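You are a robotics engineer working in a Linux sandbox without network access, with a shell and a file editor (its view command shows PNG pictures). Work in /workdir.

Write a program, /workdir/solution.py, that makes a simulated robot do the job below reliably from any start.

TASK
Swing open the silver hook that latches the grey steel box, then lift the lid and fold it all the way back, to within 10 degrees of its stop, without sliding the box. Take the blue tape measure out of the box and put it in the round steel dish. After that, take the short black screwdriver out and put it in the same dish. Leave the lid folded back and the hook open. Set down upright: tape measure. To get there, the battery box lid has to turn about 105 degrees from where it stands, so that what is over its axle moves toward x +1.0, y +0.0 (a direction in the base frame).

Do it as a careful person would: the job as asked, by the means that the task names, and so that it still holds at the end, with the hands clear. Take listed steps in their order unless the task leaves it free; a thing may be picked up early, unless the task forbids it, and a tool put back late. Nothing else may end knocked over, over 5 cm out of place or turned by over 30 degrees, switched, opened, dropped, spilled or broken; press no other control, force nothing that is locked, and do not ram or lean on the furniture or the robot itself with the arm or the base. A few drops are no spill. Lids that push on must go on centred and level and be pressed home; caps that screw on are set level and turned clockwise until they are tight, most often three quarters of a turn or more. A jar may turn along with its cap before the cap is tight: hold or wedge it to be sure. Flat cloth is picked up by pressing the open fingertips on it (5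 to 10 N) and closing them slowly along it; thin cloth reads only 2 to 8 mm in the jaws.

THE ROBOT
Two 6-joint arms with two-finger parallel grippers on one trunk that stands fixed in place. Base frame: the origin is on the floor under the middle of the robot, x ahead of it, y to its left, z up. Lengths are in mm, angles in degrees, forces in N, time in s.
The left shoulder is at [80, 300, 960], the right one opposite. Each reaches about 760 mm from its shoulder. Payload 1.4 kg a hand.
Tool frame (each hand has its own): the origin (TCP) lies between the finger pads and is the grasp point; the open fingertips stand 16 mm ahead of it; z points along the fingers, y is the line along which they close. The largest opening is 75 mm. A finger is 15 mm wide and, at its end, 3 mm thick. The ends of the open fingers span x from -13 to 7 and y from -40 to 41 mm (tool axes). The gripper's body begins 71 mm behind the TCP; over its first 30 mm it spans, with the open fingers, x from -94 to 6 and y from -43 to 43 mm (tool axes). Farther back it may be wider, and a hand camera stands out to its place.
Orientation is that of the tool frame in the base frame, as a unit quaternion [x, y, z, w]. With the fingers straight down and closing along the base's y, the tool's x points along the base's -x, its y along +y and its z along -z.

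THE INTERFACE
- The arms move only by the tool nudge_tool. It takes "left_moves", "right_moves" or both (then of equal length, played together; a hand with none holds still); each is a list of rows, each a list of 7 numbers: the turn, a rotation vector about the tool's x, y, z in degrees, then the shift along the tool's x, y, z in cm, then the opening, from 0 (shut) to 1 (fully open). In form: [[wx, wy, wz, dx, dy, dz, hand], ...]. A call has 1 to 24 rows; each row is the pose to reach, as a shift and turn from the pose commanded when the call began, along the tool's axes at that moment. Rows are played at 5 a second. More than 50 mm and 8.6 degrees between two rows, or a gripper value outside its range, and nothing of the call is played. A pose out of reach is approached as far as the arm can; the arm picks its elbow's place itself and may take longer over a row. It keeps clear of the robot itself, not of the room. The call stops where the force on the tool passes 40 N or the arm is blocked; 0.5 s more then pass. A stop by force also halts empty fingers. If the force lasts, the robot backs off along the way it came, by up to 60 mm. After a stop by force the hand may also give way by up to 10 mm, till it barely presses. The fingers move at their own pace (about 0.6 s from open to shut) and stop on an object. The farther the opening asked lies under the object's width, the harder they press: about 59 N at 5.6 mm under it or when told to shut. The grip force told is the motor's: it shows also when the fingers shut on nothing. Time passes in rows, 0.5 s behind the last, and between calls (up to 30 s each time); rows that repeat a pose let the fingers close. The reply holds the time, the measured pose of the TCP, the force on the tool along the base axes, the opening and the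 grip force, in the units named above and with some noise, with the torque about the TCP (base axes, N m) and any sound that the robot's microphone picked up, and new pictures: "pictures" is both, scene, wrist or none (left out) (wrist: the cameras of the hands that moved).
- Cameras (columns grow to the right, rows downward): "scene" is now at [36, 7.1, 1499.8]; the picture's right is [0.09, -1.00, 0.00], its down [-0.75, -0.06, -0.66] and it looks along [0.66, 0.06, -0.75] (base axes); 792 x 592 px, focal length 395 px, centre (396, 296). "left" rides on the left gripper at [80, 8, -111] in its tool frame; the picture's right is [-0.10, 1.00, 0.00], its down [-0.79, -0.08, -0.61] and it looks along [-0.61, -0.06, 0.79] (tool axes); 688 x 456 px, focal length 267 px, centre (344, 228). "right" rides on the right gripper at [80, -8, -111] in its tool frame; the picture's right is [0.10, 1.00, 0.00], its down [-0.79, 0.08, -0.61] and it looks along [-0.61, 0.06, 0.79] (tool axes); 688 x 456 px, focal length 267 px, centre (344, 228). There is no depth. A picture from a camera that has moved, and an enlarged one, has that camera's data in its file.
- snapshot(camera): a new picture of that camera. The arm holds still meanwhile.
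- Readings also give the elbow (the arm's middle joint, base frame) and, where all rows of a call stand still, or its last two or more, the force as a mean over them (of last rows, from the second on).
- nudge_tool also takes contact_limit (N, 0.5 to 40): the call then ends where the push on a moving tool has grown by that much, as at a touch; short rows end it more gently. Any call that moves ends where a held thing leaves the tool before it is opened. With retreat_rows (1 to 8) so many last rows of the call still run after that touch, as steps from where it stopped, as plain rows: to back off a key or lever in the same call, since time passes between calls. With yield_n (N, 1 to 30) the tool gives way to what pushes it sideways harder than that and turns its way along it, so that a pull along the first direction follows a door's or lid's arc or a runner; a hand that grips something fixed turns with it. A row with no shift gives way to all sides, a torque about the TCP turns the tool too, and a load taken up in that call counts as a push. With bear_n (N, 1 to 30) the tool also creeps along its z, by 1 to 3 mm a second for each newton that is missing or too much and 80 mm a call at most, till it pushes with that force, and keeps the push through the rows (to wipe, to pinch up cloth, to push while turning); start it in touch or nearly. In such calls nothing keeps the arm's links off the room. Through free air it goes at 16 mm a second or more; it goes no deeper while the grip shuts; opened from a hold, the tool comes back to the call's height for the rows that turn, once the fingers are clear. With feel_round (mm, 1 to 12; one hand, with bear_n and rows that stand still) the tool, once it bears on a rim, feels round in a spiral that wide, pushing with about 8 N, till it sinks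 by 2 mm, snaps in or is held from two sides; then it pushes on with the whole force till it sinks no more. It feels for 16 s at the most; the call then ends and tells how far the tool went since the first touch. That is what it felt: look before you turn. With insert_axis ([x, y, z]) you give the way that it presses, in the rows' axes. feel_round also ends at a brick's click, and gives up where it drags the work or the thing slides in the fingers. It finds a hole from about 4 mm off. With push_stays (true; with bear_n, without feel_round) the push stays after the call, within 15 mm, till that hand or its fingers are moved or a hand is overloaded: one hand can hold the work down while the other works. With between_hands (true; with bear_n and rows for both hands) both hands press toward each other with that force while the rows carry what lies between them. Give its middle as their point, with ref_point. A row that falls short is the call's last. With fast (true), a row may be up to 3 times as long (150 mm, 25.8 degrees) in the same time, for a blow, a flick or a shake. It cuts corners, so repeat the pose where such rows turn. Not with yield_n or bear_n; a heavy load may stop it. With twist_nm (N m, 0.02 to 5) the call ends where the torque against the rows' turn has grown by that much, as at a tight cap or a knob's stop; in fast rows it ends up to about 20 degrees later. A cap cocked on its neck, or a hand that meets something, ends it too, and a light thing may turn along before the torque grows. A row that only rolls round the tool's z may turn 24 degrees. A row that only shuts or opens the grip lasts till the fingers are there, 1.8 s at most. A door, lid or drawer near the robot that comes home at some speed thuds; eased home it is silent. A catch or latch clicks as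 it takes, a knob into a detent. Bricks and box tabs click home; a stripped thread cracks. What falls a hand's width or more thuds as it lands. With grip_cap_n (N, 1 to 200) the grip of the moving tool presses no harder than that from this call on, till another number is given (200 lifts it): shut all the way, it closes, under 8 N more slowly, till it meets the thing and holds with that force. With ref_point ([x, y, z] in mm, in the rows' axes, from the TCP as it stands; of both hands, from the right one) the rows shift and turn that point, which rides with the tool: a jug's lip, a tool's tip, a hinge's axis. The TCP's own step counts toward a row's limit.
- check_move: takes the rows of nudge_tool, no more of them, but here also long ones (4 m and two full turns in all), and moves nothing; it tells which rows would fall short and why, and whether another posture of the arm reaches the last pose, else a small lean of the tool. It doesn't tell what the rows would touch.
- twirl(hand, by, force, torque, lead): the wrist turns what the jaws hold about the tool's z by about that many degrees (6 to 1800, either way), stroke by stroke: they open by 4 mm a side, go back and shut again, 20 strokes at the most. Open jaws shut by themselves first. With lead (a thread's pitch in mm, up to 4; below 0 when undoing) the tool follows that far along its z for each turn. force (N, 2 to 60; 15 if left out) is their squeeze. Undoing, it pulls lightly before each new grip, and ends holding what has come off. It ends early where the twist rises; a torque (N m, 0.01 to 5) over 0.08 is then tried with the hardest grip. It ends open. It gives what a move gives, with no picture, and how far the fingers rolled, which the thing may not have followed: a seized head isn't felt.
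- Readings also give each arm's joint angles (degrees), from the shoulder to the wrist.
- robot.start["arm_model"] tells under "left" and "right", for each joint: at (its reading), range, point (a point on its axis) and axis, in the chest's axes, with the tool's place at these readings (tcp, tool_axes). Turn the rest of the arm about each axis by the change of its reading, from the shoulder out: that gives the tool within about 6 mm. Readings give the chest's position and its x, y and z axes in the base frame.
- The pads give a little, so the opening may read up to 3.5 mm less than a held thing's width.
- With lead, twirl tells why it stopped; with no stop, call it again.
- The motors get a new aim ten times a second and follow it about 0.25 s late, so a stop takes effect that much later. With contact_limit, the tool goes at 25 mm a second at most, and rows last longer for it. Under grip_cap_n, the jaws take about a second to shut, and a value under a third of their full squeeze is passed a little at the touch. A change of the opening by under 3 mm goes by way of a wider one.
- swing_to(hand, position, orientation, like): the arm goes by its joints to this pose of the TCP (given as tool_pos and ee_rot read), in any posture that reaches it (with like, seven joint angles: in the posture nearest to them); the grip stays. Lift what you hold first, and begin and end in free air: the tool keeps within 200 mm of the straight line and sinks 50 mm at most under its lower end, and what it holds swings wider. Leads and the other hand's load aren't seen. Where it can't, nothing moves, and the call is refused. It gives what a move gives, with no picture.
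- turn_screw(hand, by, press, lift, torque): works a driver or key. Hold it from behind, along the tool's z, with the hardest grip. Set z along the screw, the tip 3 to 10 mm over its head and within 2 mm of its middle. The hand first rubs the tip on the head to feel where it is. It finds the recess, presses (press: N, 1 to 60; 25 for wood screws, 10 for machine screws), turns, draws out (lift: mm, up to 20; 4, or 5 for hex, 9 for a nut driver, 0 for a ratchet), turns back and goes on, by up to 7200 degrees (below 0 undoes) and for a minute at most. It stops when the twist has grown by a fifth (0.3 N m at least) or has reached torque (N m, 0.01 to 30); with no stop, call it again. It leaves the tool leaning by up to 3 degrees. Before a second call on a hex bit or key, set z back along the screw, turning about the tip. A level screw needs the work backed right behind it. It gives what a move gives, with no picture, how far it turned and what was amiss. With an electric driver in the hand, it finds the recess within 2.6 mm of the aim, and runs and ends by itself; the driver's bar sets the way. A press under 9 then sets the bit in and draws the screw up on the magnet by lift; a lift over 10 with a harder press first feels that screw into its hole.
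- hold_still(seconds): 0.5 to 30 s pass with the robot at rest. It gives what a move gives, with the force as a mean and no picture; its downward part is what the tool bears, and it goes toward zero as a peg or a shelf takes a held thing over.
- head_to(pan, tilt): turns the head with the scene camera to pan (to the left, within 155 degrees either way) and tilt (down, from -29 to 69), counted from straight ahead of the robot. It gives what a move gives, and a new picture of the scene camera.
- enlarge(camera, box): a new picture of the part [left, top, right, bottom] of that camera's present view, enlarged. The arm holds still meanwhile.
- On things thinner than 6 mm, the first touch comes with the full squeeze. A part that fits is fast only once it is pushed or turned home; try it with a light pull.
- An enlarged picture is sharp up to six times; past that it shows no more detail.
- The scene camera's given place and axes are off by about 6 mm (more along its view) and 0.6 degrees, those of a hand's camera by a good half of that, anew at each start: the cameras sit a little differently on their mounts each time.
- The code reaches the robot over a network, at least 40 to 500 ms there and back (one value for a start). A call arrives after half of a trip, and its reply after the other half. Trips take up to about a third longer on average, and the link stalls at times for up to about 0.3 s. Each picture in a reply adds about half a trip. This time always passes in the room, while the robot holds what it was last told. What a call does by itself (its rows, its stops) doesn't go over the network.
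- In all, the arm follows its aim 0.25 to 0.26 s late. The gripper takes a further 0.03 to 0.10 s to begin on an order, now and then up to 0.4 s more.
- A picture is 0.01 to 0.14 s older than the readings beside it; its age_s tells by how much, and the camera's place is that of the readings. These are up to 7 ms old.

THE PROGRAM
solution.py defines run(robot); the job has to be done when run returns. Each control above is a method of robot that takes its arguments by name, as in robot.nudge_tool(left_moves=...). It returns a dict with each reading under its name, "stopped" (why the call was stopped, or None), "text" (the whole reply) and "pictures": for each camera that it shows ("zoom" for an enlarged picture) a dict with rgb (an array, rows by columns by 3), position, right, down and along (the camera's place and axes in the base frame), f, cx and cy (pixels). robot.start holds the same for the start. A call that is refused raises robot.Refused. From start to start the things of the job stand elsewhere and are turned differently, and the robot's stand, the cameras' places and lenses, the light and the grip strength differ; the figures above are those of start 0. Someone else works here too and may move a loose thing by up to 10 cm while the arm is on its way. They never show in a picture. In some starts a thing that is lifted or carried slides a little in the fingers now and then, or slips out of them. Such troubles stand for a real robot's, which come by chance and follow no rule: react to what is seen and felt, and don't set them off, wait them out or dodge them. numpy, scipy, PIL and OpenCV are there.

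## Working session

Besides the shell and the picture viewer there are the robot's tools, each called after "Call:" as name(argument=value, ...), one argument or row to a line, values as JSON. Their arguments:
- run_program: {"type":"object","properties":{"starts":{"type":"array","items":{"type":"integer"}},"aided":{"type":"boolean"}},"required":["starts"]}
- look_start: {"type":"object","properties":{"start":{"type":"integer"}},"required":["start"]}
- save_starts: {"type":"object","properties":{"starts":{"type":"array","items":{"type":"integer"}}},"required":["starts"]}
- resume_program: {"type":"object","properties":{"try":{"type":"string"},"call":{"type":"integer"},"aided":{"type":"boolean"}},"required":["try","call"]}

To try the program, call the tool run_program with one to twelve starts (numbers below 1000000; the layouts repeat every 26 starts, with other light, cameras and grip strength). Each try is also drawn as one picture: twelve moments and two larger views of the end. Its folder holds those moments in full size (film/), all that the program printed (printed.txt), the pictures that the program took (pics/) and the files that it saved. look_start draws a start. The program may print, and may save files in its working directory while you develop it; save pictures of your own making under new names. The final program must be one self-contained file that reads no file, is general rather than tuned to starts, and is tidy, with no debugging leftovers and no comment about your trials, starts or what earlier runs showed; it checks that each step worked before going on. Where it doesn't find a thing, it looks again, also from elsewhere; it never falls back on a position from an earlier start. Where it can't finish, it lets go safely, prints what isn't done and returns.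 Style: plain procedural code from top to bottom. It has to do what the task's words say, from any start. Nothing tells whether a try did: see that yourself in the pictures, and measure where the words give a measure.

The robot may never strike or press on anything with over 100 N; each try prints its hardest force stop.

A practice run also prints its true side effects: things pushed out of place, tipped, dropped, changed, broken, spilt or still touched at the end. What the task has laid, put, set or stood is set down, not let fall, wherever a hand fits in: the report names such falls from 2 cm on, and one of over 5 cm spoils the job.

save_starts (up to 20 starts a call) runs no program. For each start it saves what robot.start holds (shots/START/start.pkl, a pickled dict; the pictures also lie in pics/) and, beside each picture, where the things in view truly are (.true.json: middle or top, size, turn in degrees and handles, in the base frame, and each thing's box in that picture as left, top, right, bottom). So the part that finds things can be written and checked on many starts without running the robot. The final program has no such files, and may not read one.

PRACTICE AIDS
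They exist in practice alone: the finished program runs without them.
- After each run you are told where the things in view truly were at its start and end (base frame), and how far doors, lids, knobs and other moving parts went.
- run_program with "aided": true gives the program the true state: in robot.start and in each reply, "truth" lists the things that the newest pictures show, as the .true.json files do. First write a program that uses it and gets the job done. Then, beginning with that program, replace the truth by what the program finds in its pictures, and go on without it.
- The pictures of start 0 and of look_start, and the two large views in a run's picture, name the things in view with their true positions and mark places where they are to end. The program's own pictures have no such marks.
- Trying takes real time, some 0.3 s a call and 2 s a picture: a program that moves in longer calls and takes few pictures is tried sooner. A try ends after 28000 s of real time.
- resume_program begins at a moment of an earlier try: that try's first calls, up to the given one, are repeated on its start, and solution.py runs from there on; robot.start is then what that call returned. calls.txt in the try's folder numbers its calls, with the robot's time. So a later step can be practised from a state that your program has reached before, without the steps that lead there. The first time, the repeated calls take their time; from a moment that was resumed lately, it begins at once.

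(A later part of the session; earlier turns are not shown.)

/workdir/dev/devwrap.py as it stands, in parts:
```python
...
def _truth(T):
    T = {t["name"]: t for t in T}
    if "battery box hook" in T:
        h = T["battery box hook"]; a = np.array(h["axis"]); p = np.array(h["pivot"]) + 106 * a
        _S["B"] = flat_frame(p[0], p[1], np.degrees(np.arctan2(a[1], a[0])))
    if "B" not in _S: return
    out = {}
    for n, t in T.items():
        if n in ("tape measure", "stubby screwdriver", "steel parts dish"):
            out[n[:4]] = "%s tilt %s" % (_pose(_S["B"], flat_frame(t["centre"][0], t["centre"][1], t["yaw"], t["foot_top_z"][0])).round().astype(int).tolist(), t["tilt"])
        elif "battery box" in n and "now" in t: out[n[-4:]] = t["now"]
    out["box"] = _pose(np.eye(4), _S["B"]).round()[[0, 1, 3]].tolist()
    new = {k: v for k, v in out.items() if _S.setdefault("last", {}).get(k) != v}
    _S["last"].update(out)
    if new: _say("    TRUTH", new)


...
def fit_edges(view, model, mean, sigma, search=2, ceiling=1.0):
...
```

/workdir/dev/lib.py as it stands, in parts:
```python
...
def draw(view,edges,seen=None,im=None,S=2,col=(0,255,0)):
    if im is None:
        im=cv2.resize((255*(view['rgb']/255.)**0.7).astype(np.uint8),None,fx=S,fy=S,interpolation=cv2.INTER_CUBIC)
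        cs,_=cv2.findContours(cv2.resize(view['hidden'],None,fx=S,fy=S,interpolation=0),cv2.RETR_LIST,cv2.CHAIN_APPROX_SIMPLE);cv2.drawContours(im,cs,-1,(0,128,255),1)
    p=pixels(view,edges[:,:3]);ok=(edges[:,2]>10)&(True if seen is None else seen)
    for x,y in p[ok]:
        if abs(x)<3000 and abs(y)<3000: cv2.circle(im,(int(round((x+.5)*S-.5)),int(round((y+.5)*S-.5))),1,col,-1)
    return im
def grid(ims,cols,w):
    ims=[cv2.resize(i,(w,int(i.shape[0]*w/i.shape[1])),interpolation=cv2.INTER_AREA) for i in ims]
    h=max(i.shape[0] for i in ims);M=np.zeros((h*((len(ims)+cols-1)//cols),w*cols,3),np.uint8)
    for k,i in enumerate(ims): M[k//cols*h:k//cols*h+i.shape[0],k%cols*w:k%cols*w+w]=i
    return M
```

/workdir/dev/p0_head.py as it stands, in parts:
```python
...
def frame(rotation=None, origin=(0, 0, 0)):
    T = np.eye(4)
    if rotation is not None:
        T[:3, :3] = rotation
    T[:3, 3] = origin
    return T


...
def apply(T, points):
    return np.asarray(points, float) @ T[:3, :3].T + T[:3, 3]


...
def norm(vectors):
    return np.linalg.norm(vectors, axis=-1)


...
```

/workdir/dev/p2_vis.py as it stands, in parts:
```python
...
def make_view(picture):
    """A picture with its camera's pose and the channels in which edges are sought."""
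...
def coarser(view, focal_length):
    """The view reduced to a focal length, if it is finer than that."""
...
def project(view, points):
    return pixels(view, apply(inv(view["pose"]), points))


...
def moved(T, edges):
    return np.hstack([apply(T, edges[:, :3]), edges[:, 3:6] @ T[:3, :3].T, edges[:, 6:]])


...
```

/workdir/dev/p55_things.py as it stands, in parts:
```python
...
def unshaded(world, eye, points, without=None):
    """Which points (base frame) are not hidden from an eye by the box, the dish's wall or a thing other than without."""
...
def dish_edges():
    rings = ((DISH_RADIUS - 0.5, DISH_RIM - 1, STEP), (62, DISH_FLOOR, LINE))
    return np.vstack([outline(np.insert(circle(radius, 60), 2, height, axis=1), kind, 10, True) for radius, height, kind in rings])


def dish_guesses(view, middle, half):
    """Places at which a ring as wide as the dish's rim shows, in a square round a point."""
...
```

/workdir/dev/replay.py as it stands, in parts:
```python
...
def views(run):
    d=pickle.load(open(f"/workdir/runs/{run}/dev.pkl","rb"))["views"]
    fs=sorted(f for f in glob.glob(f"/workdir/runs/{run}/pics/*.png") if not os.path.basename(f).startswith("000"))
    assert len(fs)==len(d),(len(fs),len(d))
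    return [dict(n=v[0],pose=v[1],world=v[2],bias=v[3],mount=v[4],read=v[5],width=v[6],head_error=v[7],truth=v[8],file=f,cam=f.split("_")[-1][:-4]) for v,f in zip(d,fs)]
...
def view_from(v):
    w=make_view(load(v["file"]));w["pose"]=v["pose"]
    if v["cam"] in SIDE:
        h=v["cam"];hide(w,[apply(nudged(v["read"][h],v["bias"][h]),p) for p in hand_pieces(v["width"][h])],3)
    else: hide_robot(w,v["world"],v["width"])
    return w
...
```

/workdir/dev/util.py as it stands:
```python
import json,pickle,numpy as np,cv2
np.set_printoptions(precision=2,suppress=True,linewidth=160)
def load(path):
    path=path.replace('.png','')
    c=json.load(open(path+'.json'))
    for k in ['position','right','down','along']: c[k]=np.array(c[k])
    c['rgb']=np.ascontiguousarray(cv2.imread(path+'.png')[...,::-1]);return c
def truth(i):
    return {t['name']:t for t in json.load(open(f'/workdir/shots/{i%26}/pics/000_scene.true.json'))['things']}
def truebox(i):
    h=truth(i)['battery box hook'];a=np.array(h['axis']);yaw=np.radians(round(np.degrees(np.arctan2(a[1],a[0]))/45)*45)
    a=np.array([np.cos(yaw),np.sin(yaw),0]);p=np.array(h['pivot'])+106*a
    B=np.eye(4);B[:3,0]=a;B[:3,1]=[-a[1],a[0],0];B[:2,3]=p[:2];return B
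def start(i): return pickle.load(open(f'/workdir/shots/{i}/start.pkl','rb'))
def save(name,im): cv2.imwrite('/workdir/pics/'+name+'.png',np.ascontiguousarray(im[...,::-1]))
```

```bash
cd /workdir/dev; cat p80_box.py; cat lib.py; ls ../runs/013_start46/pics ../runs/013_start47/pics; cat ../runs/013_start46/printed.txt
```

```text
# ---------------------------------------------------------------- the box

def raise_arms(rig):
    """Lifts both hands straight up, then swings the arms out of the head's view."""
    for hand in SIDE:
        T = rig["command"][hand]
        play(rig, hand, [shifted(T, UP * max(0.0, 1010 - T[2, 3]))], opening=FULL_OPENING)
        regain(rig, hand)
        now = joints_for(hand, rig["command"][hand])[0]
        play(rig, hand, list(tool_at(hand, joint_line(now, PARKED, 5)[1:])), 45)


def locate_box(rig, pan):
    """Finds the shut box from the head, turning the head if need be."""
    for turn in (0, -45, 45, -90, 90):
        aim = np.radians(pan + turn)
        fits = find_box(face(rig, (560 * np.cos(aim), 560 * np.sin(aim), 850)))
        if fits[0][2] < 0.72:
            continue
        place = fits[0][0]
        view = face(rig, (place[0], place[1], 850))
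        view = head_view(rig, frame_round(view, apply(flat_frame(*place), corners_of((-135, -215, TABLE), (120, 215, 920)))))
        fits = [fit_box_from_head(view, place + (0, 0, flip)) for flip in (0, 180)]
        place, camera, share, _ = max(fits, key=lambda fit: (fit[2] - 0.5) * fit[3])
        if share > 0.7:
            rig["world"]["box"] = flat_frame(*place)
            rig["head_error"] = inv(view["pose"]) @ camera
            return
    raise GiveUp("the box was not found")


def view_of_box(rig):
    return view_of(rig, (-135, -215, TABLE), (180, 215, 1000))


def plan_hook(world, hand):
    """A sweep of the shut fingertips that pushes the hook's tab round to its stop."""
    box = world["box"]
    options = combinations(range(-60, 61, 10), range(45, 96, 10), range(-20, 61, 20))
    rotations = tool_axes(*options.T)
    tips = finger_points(0, 2.0)
    tips = np.einsum("nij,kj->nki", rotations, tips[tips[:, 2] > -25])
    depth = -113.0 - tips[..., 0].max(axis=1)
    tips[..., 0] += depth[:, None]
    engaged = tips[..., 0] > -120.5
    angles = np.arange(-15.0, HOOK_STOP + 6, 5)
    origins = np.zeros((len(options), len(angles), 3))
    for k, angle in enumerate(angles):
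        turn = hook_frame(np.clip(angle, 0, HOOK_STOP))
        normal = turn[:3, 1]
        lead = np.where(engaged, tips @ normal, 1e3)
        weight = np.exp(-(lead - lead.min(axis=1, keepdims=True)) / 1.5)
        touch = (tips * weight[..., None]).sum(axis=1) / weight.sum(axis=1)[:, None]
        touch += normal * (lead.min(axis=1) - touch @ normal)[:, None]
        origins[:, k] = apply(turn, (0, -8.3, 886.0)) - normal * 0.5 * (angle - np.clip(angle, 0, HOOK_STOP)) - touch
    origins[..., 0] = depth[:, None]
    tools = box @ frames(rotations[:, None], origins)
    room = joints_for(hand, tools)[1].min(axis=1)
    usable = room > 4
    if not usable.any():
        return None
    options, tools, room = options[usable], tools[usable], room[usable]
    balls = hand_balls(hand, 0)
    gap = np.min([clearance(world, hand, tools[:, k], balls[balls[:, 2] < -10], ("hook",)) for k in (0, 9, -1)], axis=0)
    score = np.minimum(gap, 18) + np.minimum(room, 20) / 2 - np.abs(options - (0, 70, 20)) @ (0.15, 0.15, 0.04)
    best = np.argmax(np.where(gap > 7, score, -1e3))
    return {"hand": hand, "score": score[best], "poses": tools[best], "option": options[best]} if gap[best] > 7 else None


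def front_look(world, hand, point, near):
    """A pose from which the hand's camera sees much of the box's front round a point, as like the pose near as can be."""
    options = combinations(range(-60, 61, 10), range(20, 61, 10), range(-40, 41, 20), (45, 70), (0, 30))
    tools = world["box"] @ frames(tool_axes(*options[:, :3].T), point + np.c_[-options[:, 3], 0 * options[:, 3], options[:, 4]])
    usable = joints_for(hand, tools)[1] > 6
    options, tools = options[usable], tools[usable]
    gap = clearance(world, hand, tools, hand_balls(hand, FULL_OPENING))
    unlike = norm(spin_of(tools[:, :3, :3] @ near[:3, :3].T))
    score = np.minimum(gap, 30) - np.abs(options - (0, 40, 0, 45, 0)) @ (0.15, 0.3, 0.1, 0.1, 0.1) - 0.1 * unlike
    if not len(score) or gap[np.argmax(score)] < 15:
        raise GiveUp("the box's front is out of reach")
    return tools[np.argmax(score)]


def look_at_front(rig, hand, point, near):
    """Takes the hand before the box's front and finds its true pose there."""
    set_fingers(rig, hand, FULL_OPENING, 1)
    for shift in ((0, 0, 0), (-10, 40, 10), (-10, -40, 10)):
        travel(rig, hand, front_look(rig["world"], hand, np.add(point, shift), near))
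        view = hand_view(rig, hand)
        if locate_hand(rig, hand, view):
            return view
    raise GiveUp("the hand's camera does not find the box")


def come_up_to(rig, hand, pose):
    """Brings the shut fingertips to a pose at the box's front, checking their place by the camera on the way."""
    back = -rig["world"]["box"][:3, 0]
    set_fingers(rig, hand, 0)
    travel(rig, hand, shifted(pose, 45 * back))
    glide(rig, hand, [shifted(pose, 24 * back)])
    locate_hand(rig, hand, hand_view(rig, hand), 0.5)
    settle(rig, hand, shifted(pose, 24 * back))
    glide(rig, hand, [pose], 8)
    settle(rig, hand, pose)


def open_hook(rig):
    world = rig["world"]
    plan = best_plan([plan_hook(world, hand) for hand in SIDE])
    if plan is None:
        raise GiveUp("the hook is out of reach")
    hand, poses = plan["hand"], plan["poses"]
    look_at_front(rig, hand, (-124, -10, 880), poses[0])
    for attempt in range(4):
        come_up_to(rig, hand, poses[0])
        ways = unit(np.gradient(poses[:, :3, 3], axis=0))
        play(rig, hand, pushing(rig, hand, poses, ways * np.linspace(0.5, 2.2 + 0.7 * attempt, len(poses))[:, None]), 8)
        glide(rig, hand, [poses[-7], shifted(poses[-7], -45 * world["box"][:3, 0])], 10)
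        angle = hook_angle(world, look_at_front(rig, hand, (-124, -20, 875), poses[0]))
        if angle is None:
            park(rig, hand)
            angle = hook_angle(world, view_of_box(rig))
        world["hook"] = np.clip(angle or 0.0, 0, HOOK_STOP)
        if world["hook"] > HOOK_STOP - 5 - 4 * attempt:
            return
    raise GiveUp("the hook does not stay open")


def lid_poses(world, options, angles):
    """Poses at which the shut fingertips lie under the lid's lip, for each option and each angle of the lid."""
    share = np.clip(angles / LID_TIPPED, 0, 1)
    heading, tilt = (options[:, k:k + 1] + (options[:, k + 3:k + 4] - options[:, k:k + 1]) * share for k in (0, 1))
    axes = tool_axes(heading, tilt, options[:, 2:3])
    lids = np.array([lid_frame(angle) for angle in angles])
    on_lid = lids[:, :3, :3].transpose(0, 2, 1) @ axes
    ends = np.array([(x, side * thick, z) for z, far, thick in FINGER_CUTS[:2] for x in (far, 7) for side in (1, -1)], float)
    u, z = on_lid[..., 0, :] @ ends.T, on_lid[..., 2, :] @ ends.T
    origins = np.stack([-106.5 - u[..., :4].max(axis=-1), 95 - 16 * on_lid[..., 1, 2], 899 - z.max(axis=-1)], axis=-1)
    return world["box"] @ lids @ frames(on_lid, origins)


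def plan_lid(world, hand):
    """An arc of the shut fingertips that lifts the lid by its lip and takes it past its balance."""
    options = combinations(range(-60, 61, 10), range(55, 96, 10), (-110, -90, -70, -50, 50, 70, 90, 110), range(-60, 61, 15), range(65, 111, 15))
    options = options[joints_for(hand, lid_poses(world, options, np.zeros(1)))[1][:, 0] > 3]
    angles = np.linspace(0, LID_TIPPED, 6)
    tools = lid_poses(world, options, angles)
    room = joints_for(hand, tools)[1].min(axis=1)
    slope = np.degrees(np.arccos(np.abs(tools[:, 0, 2, 1]).clip(0, 1)))
    bounds = np.where(room > 3, 0.6 * (np.minimum(room, 15) - 15), -np.inf) - 0.008 * slope ** 2
    bounds -= np.abs(options[:, [0, 3, 4]] - (0, 0, 95)) @ (0.1, 0.04, 0.04)
    balls = hand_balls(hand, 0)

    def rate(batch):
        gaps = [clearance(dict(world, lid=angle), hand, tools[batch, k], balls[balls[:, 2] < -25]) for k, angle in enumerate(angles)]
        return gap_score(np.min(gaps, axis=0), 3, 14)

    best, score = best_of(bounds, rate)
    return None if best is None else {"hand": hand, "score": score, "option": options[best]}


def lid_is_back(rig):
    """Looks whether the lid is at its stop or shut, and where the box now stands."""
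    world, view = rig["world"], view_of_box(rig)
    place = np.r_[world["box"][:2, 3], spin_of(world["box"][:3, :3])[2]]
    fits = {angle: fit_box_from_head(view, place, angle, 0.3) for angle in (0.0, LID_STOP)}
    world["lid"] = max(fits, key=lambda angle: fits[angle][2])
    place, camera, share, _ = fits[world["lid"]]
    if share < 0.65:
        raise GiveUp("the box no longer looks as it should")
    world["box"] = flat_frame(*place)
    rig["head_error"] = rig["head_error"] @ inv(view["pose"]) @ camera
    return world["lid"] == LID_STOP


def open_lid(rig):
    world = rig["world"]
    plan = best_plan([plan_lid(dict(world, joints={hand: PARKED for hand in SIDE}), hand) for hand in SIDE])
    if plan is None:
        raise GiveUp("the lid is out of reach")
    hand = plan["hand"]
    park(rig, OTHER[hand])
    for attempt in range(3):
        angles = np.linspace(0, LID_TIPPED, 37)
        poses = lid_poses(world, plan["option"][None], angles)[0]
        look_at_front(rig, hand, (-124, 95, 890), poses[0])
        come_up_to(rig, hand, shifted(poses[0], -6 * UP))
        lids = np.array([world["box"] @ lid_frame(angle) for angle in angles])
        lifts = LID_WEIGHT * np.cos(np.radians(angles + 5)) * np.minimum(1, 0.3 + angles / 7)
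        inward = (2.2 + attempt) * np.interp(angles, (25, 60, 75, 88), (0, 1, 1, 0))
        commands = pushing(rig, hand, poses, lifts[:, None] * lids[:, :3, 2] + inward[:, None] * lids[:, :3, 0])
        for part in np.array_split(np.arange(len(poses)), 7):
            reply = play(rig, hand, commands[part], 11)
            if reply["stopped"] or norm(true_pose(rig, hand)[:3, 3] - poses[part[-1], :3, 3]) > 30:
                glide(rig, hand, poses[part[0]::-1], 11)
                break
        glide(rig, hand, [true_pose(rig, hand) @ frame(None, (0, 0, -30))])
        world["lid"] = LID_STOP
        park(rig, hand)
        if lid_is_back(rig):
            return
    raise GiveUp("the lid does not open")
import glob
from util import *
for _f in sorted(glob.glob('/workdir/dev/p[0-9]*.py')): exec(compile(open(_f).read(),_f,'exec'))
def draw(view,edges,seen=None,im=None,S=2,col=(0,255,0)):
    if im is None:
        im=cv2.resize((255*(view['rgb']/255.)**0.7).astype(np.uint8),None,fx=S,fy=S,interpolation=cv2.INTER_CUBIC)
        cs,_=cv2.findContours(cv2.resize(view['hidden'],None,fx=S,fy=S,interpolation=0),cv2.RETR_LIST,cv2.CHAIN_APPROX_SIMPLE);cv2.drawContours(im,cs,-1,(0,128,255),1)
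    p=pixels(view,edges[:,:3]);ok=(edges[:,2]>10)&(True if seen is None else seen)
    for x,y in p[ok]:
        if abs(x)<3000 and abs(y)<3000: cv2.circle(im,(int(round((x+.5)*S-.5)),int(round((y+.5)*S-.5))),1,col,-1)
    return im
def grid(ims,cols,w):
    ims=[cv2.resize(i,(w,int(i.shape[0]*w/i.shape[1])),interpolation=cv2.INTER_AREA) for i in ims]
    h=max(i.shape[0] for i in ims);M=np.zeros((h*((len(ims)+cols-1)//cols),w*cols,3),np.uint8)
    for k,i in enumerate(ims): M[k//cols*h:k//cols*h+i.shape[0],k%cols*w:k%cols*w+w]=i
    return M
../runs/013_start46/pics:
000_left.json
000_left.png
000_right.json
000_right.png
000_scene.json
000_scene.png
011_scene.json
011_scene.png
012_scene.json
012_scene.png
013_zoom.json
013_zoom.png
014_scene.json
014_scene.png
015_scene.json
015_scene.png
016_scene.json
016_scene.png
017_scene.json
017_scene.png
018_scene.json
018_scene.png
019_scene.json
019_scene.png
020_zoom.json
020_zoom.png
025_right.json
025_right.png
030_right.json
030_right.png
047_right.json
047_right.png
050_right.json
050_right.png
056_right.json
056_right.png
078_scene.json
078_scene.png
079_zoom.json
079_zoom.png
080_scene.json
080_scene.png
081_scene.json
081_scene.png
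082_scene.json
082_scene.png
083_scene.json
083_scene.png
084_scene.json
084_scene.png
085_scene.json
085_scene.png
086_zoom.json
086_zoom.png
087_scene.json
087_scene.png
088_zoom.json
088_zoom.png
092_right.json
092_right.png
096_right.json
096_right.png
106_scene.json
106_scene.png
107_scene.json
107_scene.png
108_scene.json
108_scene.png
109_scene.json
109_scene.png
110_scene.json
110_scene.png

../runs/013_start47/pics:
000_left.json
000_left.png
000_right.json
000_right.png
000_scene.json
000_scene.png
010_scene.json
010_scene.png
011_scene.json
011_scene.png
012_zoom.json
012_zoom.png
013_scene.json
013_scene.png
014_scene.json
014_scene.png
015_zoom.json
015_zoom.png
022_right.json
022_right.png
027_right.json
027_right.png
039_right.json
039_right.png
048_left.json
048_left.png
055_left.json
055_left.png
070_scene.json
070_scene.png
071_zoom.json
071_zoom.png
072_scene.json
072_scene.png
073_scene.json
073_scene.png
074_zoom.json
074_zoom.png
075_scene.json
075_scene.png
076_zoom.json
076_zoom.png
082_left.json
082_left.png
085_left.json
085_left.png
096_left.json
096_left.png
098_left.json
098_left.png
109_left.json
109_left.png
118_right.json
118_right.png
121_right.json
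121_right.png
123_right.json
123_right.png
128_scene.json
128_scene.png
129_scene.json
129_scene.png
130_zoom.json
130_zoom.png
131_scene.json
131_scene.png
132_zoom.json
132_zoom.png
133_scene.json
133_scene.png
134_zoom.json
134_zoom.png
135_scene.json
135_scene.png
136_zoom.json
136_zoom.png
142_right.json
142_right.png
146_right.json
146_right.png
154_right.json
154_right.png
155_scene.json
155_scene.png
156_scene.json
156_scene.png
157_zoom.json
157_zoom.png
159_right.json
159_right.png
162_right.json
162_right.png
164_right.json
164_right.png
173_right.json
173_right.png
175_right.json
175_right.png
184_right.json
184_right.png
186_right.json
186_right.png
195_right.json
195_right.png
197_right.json
197_right.png
206_right.json
206_right.png
208_right.json
208_right.png
216_right.json
216_right.png
219_right.json
219_right.png
227_right.json
227_right.png
229_right.json
229_right.png
238_right.json
238_right.png
240_right.json
240_right.png
246_right.json
246_right.png
248_right.json
248_right.png
255_right.json
255_right.png
257_right.json
257_right.png
Stopped: the dish was not found. Not done: put the tape measure in the dish; put the screwdriver in the dish.
```

```bash
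cd /workdir/dev; python - <<'E'
from replay import *
V=views("013_start46")
ims=[]
for v in V:
    if v["n"] in (14,15,80,106):
        w=view_from(v)
        e=moved(frame(None,(258,-299,0)),dish_edges())
        ims.append(draw(w,moved(inv(w["pose"]),e),None,S=1))
        print(v["n"],v["file"])
save(grid(ims,2,800),"d46")
E
cat util.py; ls /workdir/pics | tail -3
```

```text
14 /workdir/runs/013_start46/pics/016_scene.png
15 /workdir/runs/013_start46/pics/017_scene.png
80 /workdir/runs/013_start46/pics/096_right.png
import json,pickle,numpy as np,cv2
np.set_printoptions(precision=2,suppress=True,linewidth=160)
def load(path):
    path=path.replace('.png','')
    c=json.load(open(path+'.json'))
    for k in ['position','right','down','along']: c[k]=np.array(c[k])
    c['rgb']=np.ascontiguousarray(cv2.imread(path+'.png')[...,::-1]);return c
def truth(i):
    return {t['name']:t for t in json.load(open(f'/workdir/shots/{i%26}/pics/000_scene.true.json'))['things']}
def truebox(i):
    h=truth(i)['battery box hook'];a=np.array(h['axis']);yaw=np.radians(round(np.degrees(np.arctan2(a[1],a[0]))/45)*45)
    a=np.array([np.cos(yaw),np.sin(yaw),0]);p=np.array(h['pivot'])+106*a
    B=np.eye(4);B[:3,0]=a;B[:3,1]=[-a[1],a[0],0];B[:2,3]=p[:2];return B
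def start(i): return pickle.load(open(f'/workdir/shots/{i}/start.pkl','rb'))
def save(name,im): cv2.imwrite('/workdir/pics/'+name+'.png',np.ascontiguousarray(im[...,::-1]))
mask.png
t.png
w.pngTraceback (most recent call last):
  File "<stdin>", line 10, in <module>
  File "/workdir/dev/util.py", line 15, in save
    def save(name,im): cv2.imwrite('/workdir/pics/'+name+'.png',np.ascontiguousarray(im[...,::-1]))
                                   ~~~~~~~~~~~~~~~~^~~~~
numpy._core._exceptions._UFuncNoLoopError: ufunc 'add' did not contain a loop with signature matching types (dtype('<U14'), dtype('uint8')) -> None
```

```bash
cd /workdir/dev; python - <<'E'
from replay import *
V=views("013_start46")
ims=[]
for v in V:
    if v["file"][-13:-10] in ("014","015","080","106"):
        w=view_from(v)
        e=moved(frame(None,(258,-299,0)),dish_edges())
        ims.append(draw(w,moved(inv(w["pose"]),e),None,S=1))
        print(v["n"],v["file"])
save("d46",grid(ims,2,800))
E
```

```text
12 /workdir/runs/013_start46/pics/014_scene.png
13 /workdir/runs/013_start46/pics/015_scene.png
66 /workdir/runs/013_start46/pics/080_scene.png
89 /workdir/runs/013_start46/pics/106_scene.png
```

View /workdir/pics/d46.png

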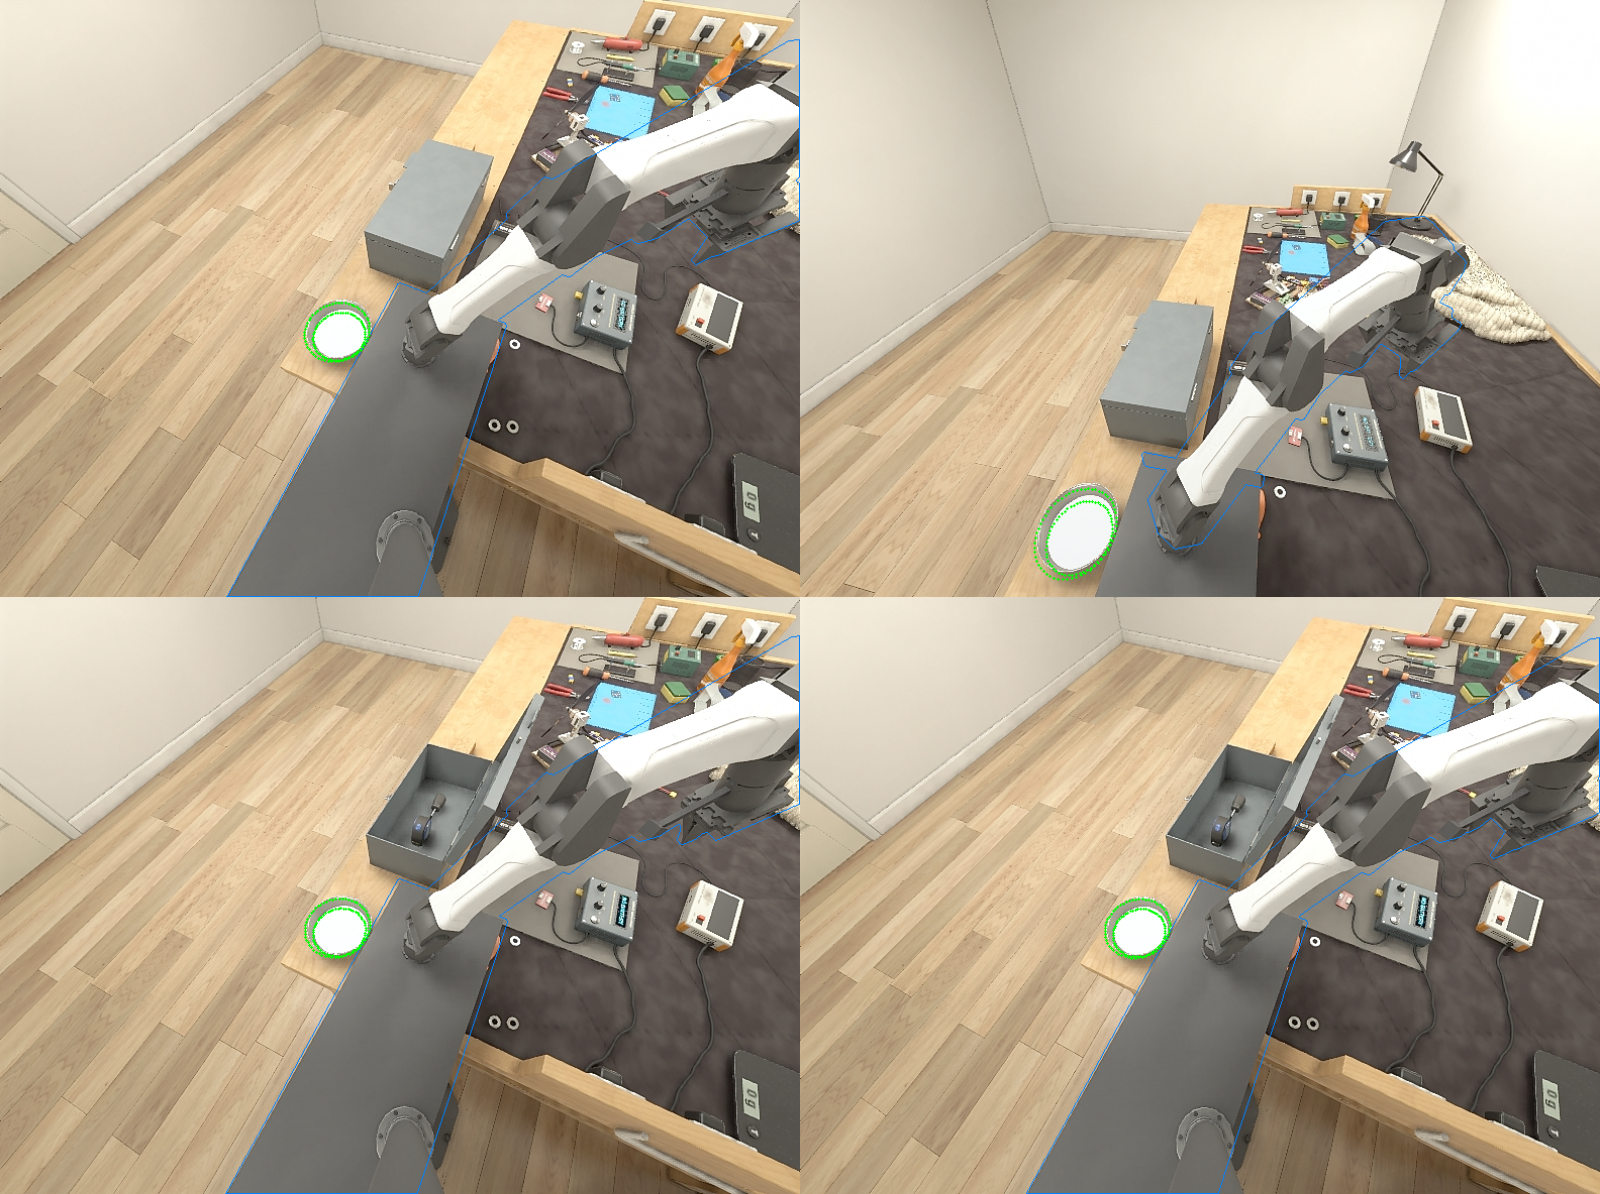

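```bash
cd /workdir/dev; python - <<'E'
from replay import *
V=views("013_start46")
for v in V:
    if v["file"][-13:-10] in ("014","080","106"):
        w=view_from(v);world=v["world"]
        point = apply(world["box"], (0,-300, DISH_RIM))
        G=dish_guesses(w,point,400)
        print(G)
        edges,eye=dish_edges(),w["pose"][:3,3]
        def model(place, with_visibility):
            placed = moved(frame(None, place), edges)
            return moved(inv(w["pose"]), placed), with_visibility and unshaded(dict(world, dish=place[:2]), eye, placed[:, :3])
        for g in G+[np.array([258,-299.])]:
            print(fit_edges(coarser(w, norm(eye - (*g, TABLE))), model, (*g, 0), (4, 4, 2))[:3])
e=dish_edges();print(len(e))
E
```

```text
[array([ 261.93, -306.48]), array([-257.07, -531.48]), array([-284.07, -606.48])]
(array([ 259.99, -307.43,    0.31]), 0.5643564356435643, 101)
(array([-256.54, -532.77,    0.17]), 0.4639175257731959, 97)
(array([-287.08, -608.87,    0.71]), 0.4421052631578947, 95)
(array([ 259.75, -306.31,    0.94]), 0.5339805825242718, 103)
[array([ 261.34, -305.35]), array([-266.66, -533.35]), array([-284.66, -608.35])]
(array([ 259.16, -305.99,    0.22]), 0.57, 100)
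(array([-263.84, -532.89,   -0.28]), 0.38144329896907214, 97)
(array([-287.86, -608.54,    0.29]), 0.49473684210526314, 95)
(array([ 258.47, -305.19,    0.71]), 0.56, 100)
[array([ 261.34, -305.35]), array([-266.66, -530.35]), array([-284.66, -605.35])]
(array([ 259.23, -305.95,    0.19]), 0.56, 100)
(array([-264.58, -531.59,    0.16]), 0.4329896907216495, 97)
(array([-288.11, -607.17,    0.68]), 0.45263157894736844, 95)
(array([ 258.73, -305.38,    0.84]), 0.5445544554455446, 101)
120
```

```bash
cd /workdir/dev; python - <<'E'
from replay import *
import os
ims=[]
for i in sorted(int(d) for d in os.listdir('/workdir/shots')):
    T=truth(i)
    if 'steel parts dish' not in T: continue
    w=make_view(load(f'/workdir/shots/{i}/pics/000_scene.png'))
    c=T['steel parts dish']['centre']
    p=project(w,np.array([c[0],c[1],790.]))
    x,y=int(p[0]),int(p[1])
    if x<0 or y<0 or x>791 or y>591: continue
    im=np.pad(w['rgb'].astype(np.uint8),((60,60),(60,60),(0,0)))[y:y+120,x:x+120]
    im=cv2.resize(im,(200,200),interpolation=cv2.INTER_CUBIC)
    cv2.putText(im,str(i),(3,15),0,0.5,(255,0,0),1)
    ims.append(im)
save("t",grid(ims,7,200));print(len(ims))
E
```

```text
26
```

View /workdir/pics/t.png

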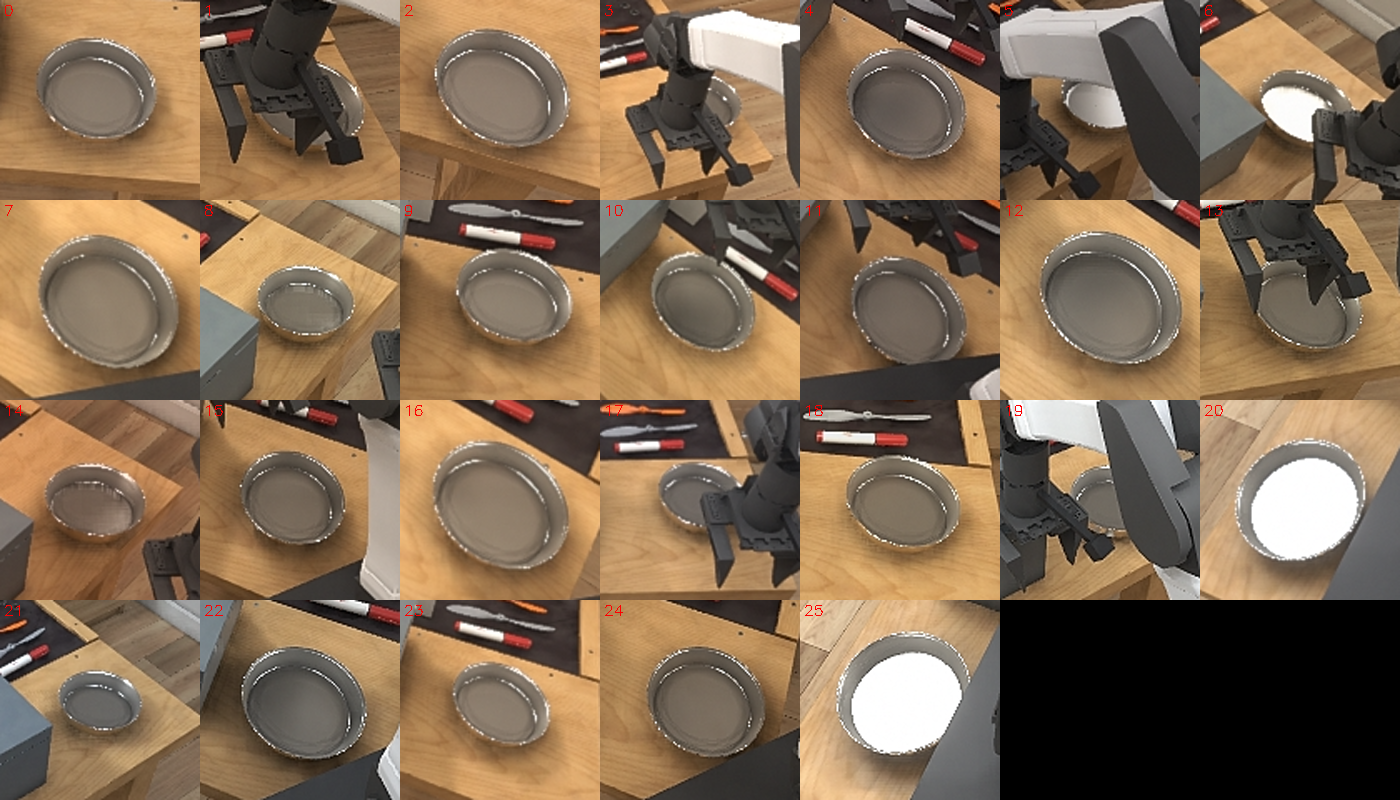

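```bash
cd /workdir/runs; grep -n "" 013_start47/log.txt | sed -n '/take_hold (True/,$p' | cut -c1-200 | sed 's/  */ /g' | head -64
```

```text
138:[71 177s] take_hold (True, 'tape measure') cpu 4.7
139:[72 179s] glide<lift l at [-16.4 -35.7 802.2] lag [ -5.8 6.2 -16.5] F [ 4. -4. -5.] w 31.8 55.2 
140:[73 181s] glide<lift l at [-18. -19.1 870. ] lag [ -6.5 8.3 -22.3] F [-1.4 -0.8 -5.1] w 31.8 54.7 
141:[73 181s] lift (True, 'tape measure') cpu 0.0
142:[73 181s] best_set_down {'score': -40.8, 'option': [0.0, 10.0], 'rest': False} [-110. -270. 760. 135.]
143:[73 181s] free_path 4 cpu 0.1
144:[75 187s] travel<set_down l at [-133.5 -241.7 870.1] lag [ -4.1 8.9 -20.3] F [ 1.1 3.5 -2.2] w 31.8 55.3 
145:[76 187s] TRUTH {'tape': '[-128, -246, 827, -47] tilt 8'}
146:[76 187s] hand_view cpu 0.0
147:[76 187s] fit locate_hand [ 0.1 1.9 0.8 -6.6 9.4 -5.8] share 0.95 n 151 se [0.1 0.1 0.2 2.7 1. 0.3]
148:[76 187s] fit locate_hand [ 0.1 1.9 0.1 -19. 4.9 -5.8] share 0.98 n 156 se [0.2 0.1 0.2 2.1 0.7 0.3]
149:[76 187s] fit locate_dish [724.1 -67.9 0.3 1.7 0.1 -19. 4.9 -5.2] share 0.91 n 34 se [1.8 0.8 0.4 0.4 0. 0. 0. 1.1]
150:[76 187s] fit locate_dish [722.1 -67.9 0.3 1.8 0.1 -19. 4.9 -5.5] share 0.91 n 34 se [1.7 0.7 0.4 0.4 0. 0. 0. 1.1]
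151:[76 187s] fit locate_dish [645.6 -26.5 -0.1 2.5 0.1 -19. 4.9 -7.5] share 0.44 n 52 se [2. 1.4 0.5 0.4 0. 0. 0. 1.1]
152:[76 187s] fit locate_dish [591.1 -52.3 0.2 2. 0.1 -19. 4.9 -6.4] share 0.20 n 76 se [0.9 0.7 0.5 0.5 0. 0. 0. 0.9]
153:[76 187s] locate_dish (False, array([ -30. , -372.7, 0. ])) cpu 0.6
154:[76 187s] free_path 2 cpu 0.0
155:[77 191s] travel<set_down l at [-126.2 -249. 823.1] lag [ -6.1 10.8 -13.8] F [-0.4 3.4 -1.3] w 31.8 55.2 
156:[78 191s] TRUTH {'tape': '[-111, -260, 782, -46] tilt 8'}
157:[78 191s] hand_view cpu 0.0
158:[78 191s] fit locate_hand [ 0.6 0.8 0.7 -6.4 7.7 -6.5] share 0.97 n 38 se [0.6 1.1 0.3 1.1 0.5 0.7]
159:[78 191s] fit locate_hand [ 0.7 0.6 0.8 -5.6 8.1 -6.3] share 0.97 n 38 se [0.8 1.5 0.3 0.9 0.5 0.7]
160:[78 191s] fit locate_dish [745. -53.1 2.8 -7.3 0.1 -19. 4.9 -12.3] share 0.88 n 33 se [4.5 1.7 0.3 0.8 0.1 0.1 0.1 2.1]
161:[78 191s] fit locate_dish [724.6 -63.9 1. 1.4 0.1 -19. 4.9 -5.8] share 0.97 n 31 se [2.2 0.8 0.4 0.6 0.1 0.1 0.1 1.4]
162:[78 191s] fit locate_dish [660.7 72. 1.3 -2.4 0.1 -19. 4.9 -9.7] share 0.78 n 27 se [5.9 1.4 1. 0.5 0.1 0.1 0.1 1.3]
163:[78 191s] fit locate_dish [579.7 -55.4 -2.2 2.7 0.1 -19. 4.9 -9.3] share 0.26 n 73 se [1.7 1. 0.4 0.6 0.1 0.1 0.1 0.7]
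164:[78 191s] locate_dish (False, array([ -30. , -372.7, 0. ])) cpu 0.5
165:[79 193s] glide<lower_to_rest l at [-124.4 -250. 803. ] lag [ -6.9 12.5 -18.4] F [-1.7 11.6 -1. ] w 31.8 54.7 
166:[80 194s] lower_to_rest<call l at [-122.4 -256.7 801.1] lag [ -5.7 9.3 -15.3] F [-2.1 17.6 0.1] w 31.8 55.2 
167:[81 195s] lower_to_rest<call l at [-119.9 -260.9 800.1] lag [ -5.1 7.4 -11.3] F [-1.9 11. -1.2] w 31.8 55.2 
168:[82 196s] lower_to_rest<call l at [-117.9 -264.6 800.2] lag [-5.4 5.7 -6.2] F [-2.3 9.8 -0.8] w 31.8 54.9 
169:[83 197s] lower_to_rest<call l at [-118. -263.7 800.7] lag [-5.5 6.6 -9.7] F [-0.4 -3.7 -2.1] w 31.8 54.7 
170:[83 197s] lower_to_rest (2.1, 'planned', array([-113.4, -266.6, 798.1, 135. ])) cpu 0.0
171:[84 198s] set_fingers<let_go l at [-115.5 -269.6 806.1] lag [-3.1 0.7 -4.3] F [-0.6 -4.5 -0.3] w 42.6 0.2 
172:[85 200s] glide<let_go l at [-120.1 -259.9 833.2] lag [ 2.1 3. -11.8] F [-0.4 5.7 -1.9] w 42.6 0.1 
173:[86 202s] glide<let_go l at [-129.7 -250.9 883.3] lag [ 1.6 2.8 -15.1] F [ 1.6 2.3 -3.1] w 42.6 0.1 
174:[87 203s] set_fingers<set_down l at [-130.1 -251.2 883.8] lag [ 1.2 2.5 -14.6] F [ 1.3 -4. -1.9] w 74.7 0.1 
175:[88 203s] TRUTH {'tape': '[-101, -274, 760, -46] tilt 1'}
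176:[88 203s] hand_view cpu 0.0
177:[88 203s] fit_thing ('tape', array([-114.3, -270.7, 759.2, 137.4]), 0.6) cpu 0.1
178:[88 203s] fit_thing ('tape', array([-117. , -268. , 760.3, 135.1]), 0.83) cpu 0.1
179:[88 203s] see_again ('tape measure', array([-117. , -268. , 760. , 135.1])) cpu 0.2
180:[88 203s] plan_move {'hand': 'right', 'opening': 58.0, 'score': -20.1, 'option': [180.0, 50.0, -6.0, 0.0, 0.0, 16.8], 'rest': False} cpu 0.7
181:[88 203s] free_path 4 cpu 2.1
182:[90 216s] travel<park l at [-306.5 837.3 1060.2] lag [-2.5 -1.4 2.5] F [-0.4 5.9 5.2] w 74.7 0.0 
183:[91 217s] set_fingers<take_hold r at [-1141.9 -0.2 1069.7] lag [0.4 1.3 1.9] F [ 5.4 -0.1 -3.3] w 57.9 0.0 
184:[91 217s] free_path 2 cpu 0.0
185:[94 229s] travel<take_hold r at [-144. -254.6 890. ] lag [-0.8 0.8 5.3] F [-8.9 2.4 -1.7] w 57.9 0.0 
186:[95 229s] hand_view cpu 0.0
187:[95 229s] fit locate_hand [ 3.2 -1.7 0.3 -8.5 6.8 6.1] share 0.91 n 171 se [0.1 0.2 0.1 0.9 0.6 0.6]
188:[95 229s] fit locate_hand [ 3.2 -1.7 0.3 -8.5 6.8 6.2] share 0.91 n 171 se [0.1 0.2 0.1 0.9 0.6 0.6]
189:[95 229s] fit locate_hand [ 3.2 -1.7 0.3 -8.5 6.8 6.2] share 0.91 n 171 se [0.1 0.2 0.1 0.9 0.6 0.6]
190:[95 229s] fit locate_hand [ 3.8 -2.2 0.4 -10.2 5.3 6.2] share 0.89 n 176 se [0.2 0.2 0.1 0.9 0.6 0.7]
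191:[95 229s] fit_thing ('tape', array([-109.3, -266.8, 761.3, 136.2]), 0.65) cpu 0.1
192:[95 229s] fit_thing ('tape', array([-101.1, -273.3, 760.6, 133.8]), 0.84) cpu 0.1
193:[95 229s] see_again ('tape measure', array([-101.1, -273.3, 760. , 133.8])) cpu 0.2
194:[95 229s] take_hold (False, 'tape measure') cpu 3.7
195:[95 229s] plan_move {'hand': 'right', 'opening': 75.0, 'score': -23.7, 'option': [180.0, 50.0, -6.0, 15.0, 0.0, 16.8], 'rest': False} cpu 0.6
196:[96 232s] set_fingers<take_hold r at [-142.2 -261. 892.3] lag [-0.4 -0.8 5.8] F [-3.7 1.6 -0.1] w 74.8 0.1 
197:[96 232s] free_path 2 cpu 0.0
198:[97 233s] travel<take_hold r at [-126.8 -267. 888.8] lag [2.7 0.2 4.2] F [ 6.3 -1.8 1.3] w 74.8 0.1 
199:[98 233s] hand_view cpu 0.0
200:[98 233s] fit locate_hand [ 3.2 -2. 0.7 -10.8 7.4 5. ] share 0.94 n 231 se [0.1 0.1 0.1 0.6 0.7 0.5]
201:[98 233s] fit locate_hand [ 3.2 -2. 0.7 -11.2 6.8 5.2] share 0.94 n 230 se [0.1 0.1 0.1 0.9 1. 0.6]
```

```bash
cd /workdir/runs; grep -n "" 013_start47/log.txt | sed -n '202,262p' | grep -v "fit locate_hand" | cut -c1-190 | sed 's/  */ /g'; cat 014_start47/printed.txt | head -30; ls 014_start47 014_start47/pics
```

```text
204:[98 233s] fit_thing ('tape', array([ -99.9, -273.1, 759.7, 134.9]), 0.73) cpu 0.1
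205:[98 233s] fit_thing ('tape', array([-101.5, -274.2, 759.9, 131.6]), 0.89) cpu 0.1
206:[98 233s] see_again ('tape measure', array([-101.5, -274.2, 760. , 131.6])) cpu 0.2
207:[98 233s] free_path 2 cpu 0.0
208:[99 237s] travel<take_hold r at [-117.2 -271.1 830.4] lag [-1.3 -1. -1.2] F [-7.8 2.6 -0.4] w 74.8 0.1 
209:[100 237s] hand_view cpu 0.0
218:[100 237s] fit_thing ('tape', array([ -99.5, -271.5, 759.9, 134.3]), 0.36) cpu 0.1
219:[100 237s] fit_thing ('tape', array([ -98. , -270.9, 759.9, 136.7]), 0.35) cpu 0.1
220:[100 237s] see_again ('tape measure', None) cpu 0.2
221:[101 240s] glide<take_hold r at [-127.6 -268.5 878.7] lag [ 2.3 -0.4 -6. ] F [10.6 -4. -1.2] w 74.8 0.0 
222:[101 240s] take_hold (False, 'tape measure') cpu 3.2
223:[101 240s] free_path 2 cpu 0.0
224:[103 249s] travel<park r at [-1143.7 -4.8 1066.9] lag [-1.6 -0.3 -1.6] F [-5.4 0.8 3.2] w 74.8 0.0 
225:[104 251s] face cpu 0.1
226:[104 251s] find_dish [ -30.4 -373. 0. ] cpu 0.3
227:[105 252s] face cpu 0.1
228:[106 252s] head_view cpu 0.1
229:[106 252s] find_dish [ -30. -372.6 0. ] cpu 0.4
230:[107 255s] face cpu 0.1
231:[108 255s] head_view cpu 0.1
232:[108 255s] fit_thing ('tape', array([-18.2, 142.9, 764. , 87. ]), 0.08) cpu 0.1
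233:[108 255s] fit_thing ('tape', array([-18.2, 143.9, 764. , 87. ]), 0.13) cpu 0.1
234:[108 255s] fit_thing ('tape', array([ 1.4, 152.4, 764. , 3.3]), 0.14) cpu 0.1
235:[108 255s] fit_thing ('tape', array([ 1.9, 125.6, 764. , 0.6]), 0.14) cpu 0.1
236:[108 255s] find_thing ('tape measure', None) cpu 1.9
237:[109 259s] face cpu 0.1
238:[110 259s] head_view cpu 0.1
239:[110 259s] fit_thing ('tape', array([ -12.7, -327.4, 774.3, -14.6]), 0.37) cpu 0.1
240:[110 259s] fit_thing ('tape', array([ -68.6, -365. , 773.8, 66.2]), 0.28) cpu 0.2
241:[110 259s] fit_thing ('tape', array([ -4.8, -330.9, 774. , -18.8]), 0.3) cpu 0.2
242:[110 259s] fit_thing ('tape', array([ -77.3, -348.2, 773.8, 77.4]), 0.31) cpu 0.2
243:[110 259s] find_thing ('tape measure', None) cpu 1.3
244:[111 262s] face cpu 0.1
245:[112 262s] head_view cpu 0.1
246:[112 262s] fit_thing ('tape', array([ -98.9, -275.1, 760. , -47.3]), 0.84) cpu 0.1
247:[112 262s] fit_thing ('tape', array([ -66.8, -364.5, 773.8, 72.1]), 0.27) cpu 0.1
248:[112 262s] fit_thing ('tape', array([ -75.4, -253. , 760.2, -45.9]), 0.45) cpu 0.1
249:[112 262s] fit_thing ('tape', array([-117.4, -254.3, 760.1, -48.9]), 0.47) cpu 0.1
250:[112 262s] find_thing ('tape measure', array([ -98.9, -275.1, 760. , -47.3])) cpu 3.7
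251:[112 262s] plan_move {'hand': 'right', 'opening': 58.0, 'score': -24.1, 'option': [0.0, 50.0, 0.0, 15.0, 0.0, 16.8], 'rest': False} cpu 0.6
252:[113 268s] set_fingers<take_hold r at [-1143.2 -3.6 1067. ] lag [-1.1 0.9 -1.5] F [ 1.8 0.3 -1.2] w 58.1 0.1 
253:[113 268s] free_path 2 cpu 0.0
254:[116 280s] travel<take_hold r at [-120.8 -260.9 888.3] lag [ 1.3 -0.4 3.1] F [ 6.5 -3.1 1.1] w 58.1 0.0 
255:[117 280s] hand_view cpu 0.0
260:[117 280s] fit_thing ('tape', array([ -99.3, -273.2, 759.6, -45.1]), 0.64) cpu 0.1
261:[117 280s] fit_thing ('tape', array([ -98.4, -271.9, 759.8, -42.1]), 0.82) cpu 0.1
262:[117 280s] see_again ('tape measure', array([ -98.4, -271.9, 760. , -42.1])) cpu 0.2
294.1 [699.1, -50.5, 855.1] [19.6, 74.9, 0.0, 26.5, 27.5, 81.1, -7.3] 31.5 [] []
None None None None [([707.0, -47.0, 858.0], 14)] [('right', [582.0, -129.0, 850.0])]
None None None None [([706.0, -48.0, 854.0], 14)] [('right', [584.0, -129.0, 851.0])]
None None None None [([701.0, -49.0, 851.0], 13)] [('right', [588.0, -128.0, 861.0])]
296.7 [709.1, -47.1, 875.4] [19.6, 73.9, 0.0, 26.4, 24.8, 81.0, -7.4] 31.5 [([696.0, -51.0, 841.0], 12)] []
None None None None [([696.0, -51.0, 841.0], 12)] [('right', [596.0, -125.0, 872.0])]
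014_start47:
calls.txt
film
film.png
pics
printed.txt
solution.py

014_start47/pics:
159_right.json
159_right.png
160_right.json
160_right.png
161_right.json
161_right.png
164_right.json
164_right.png
```

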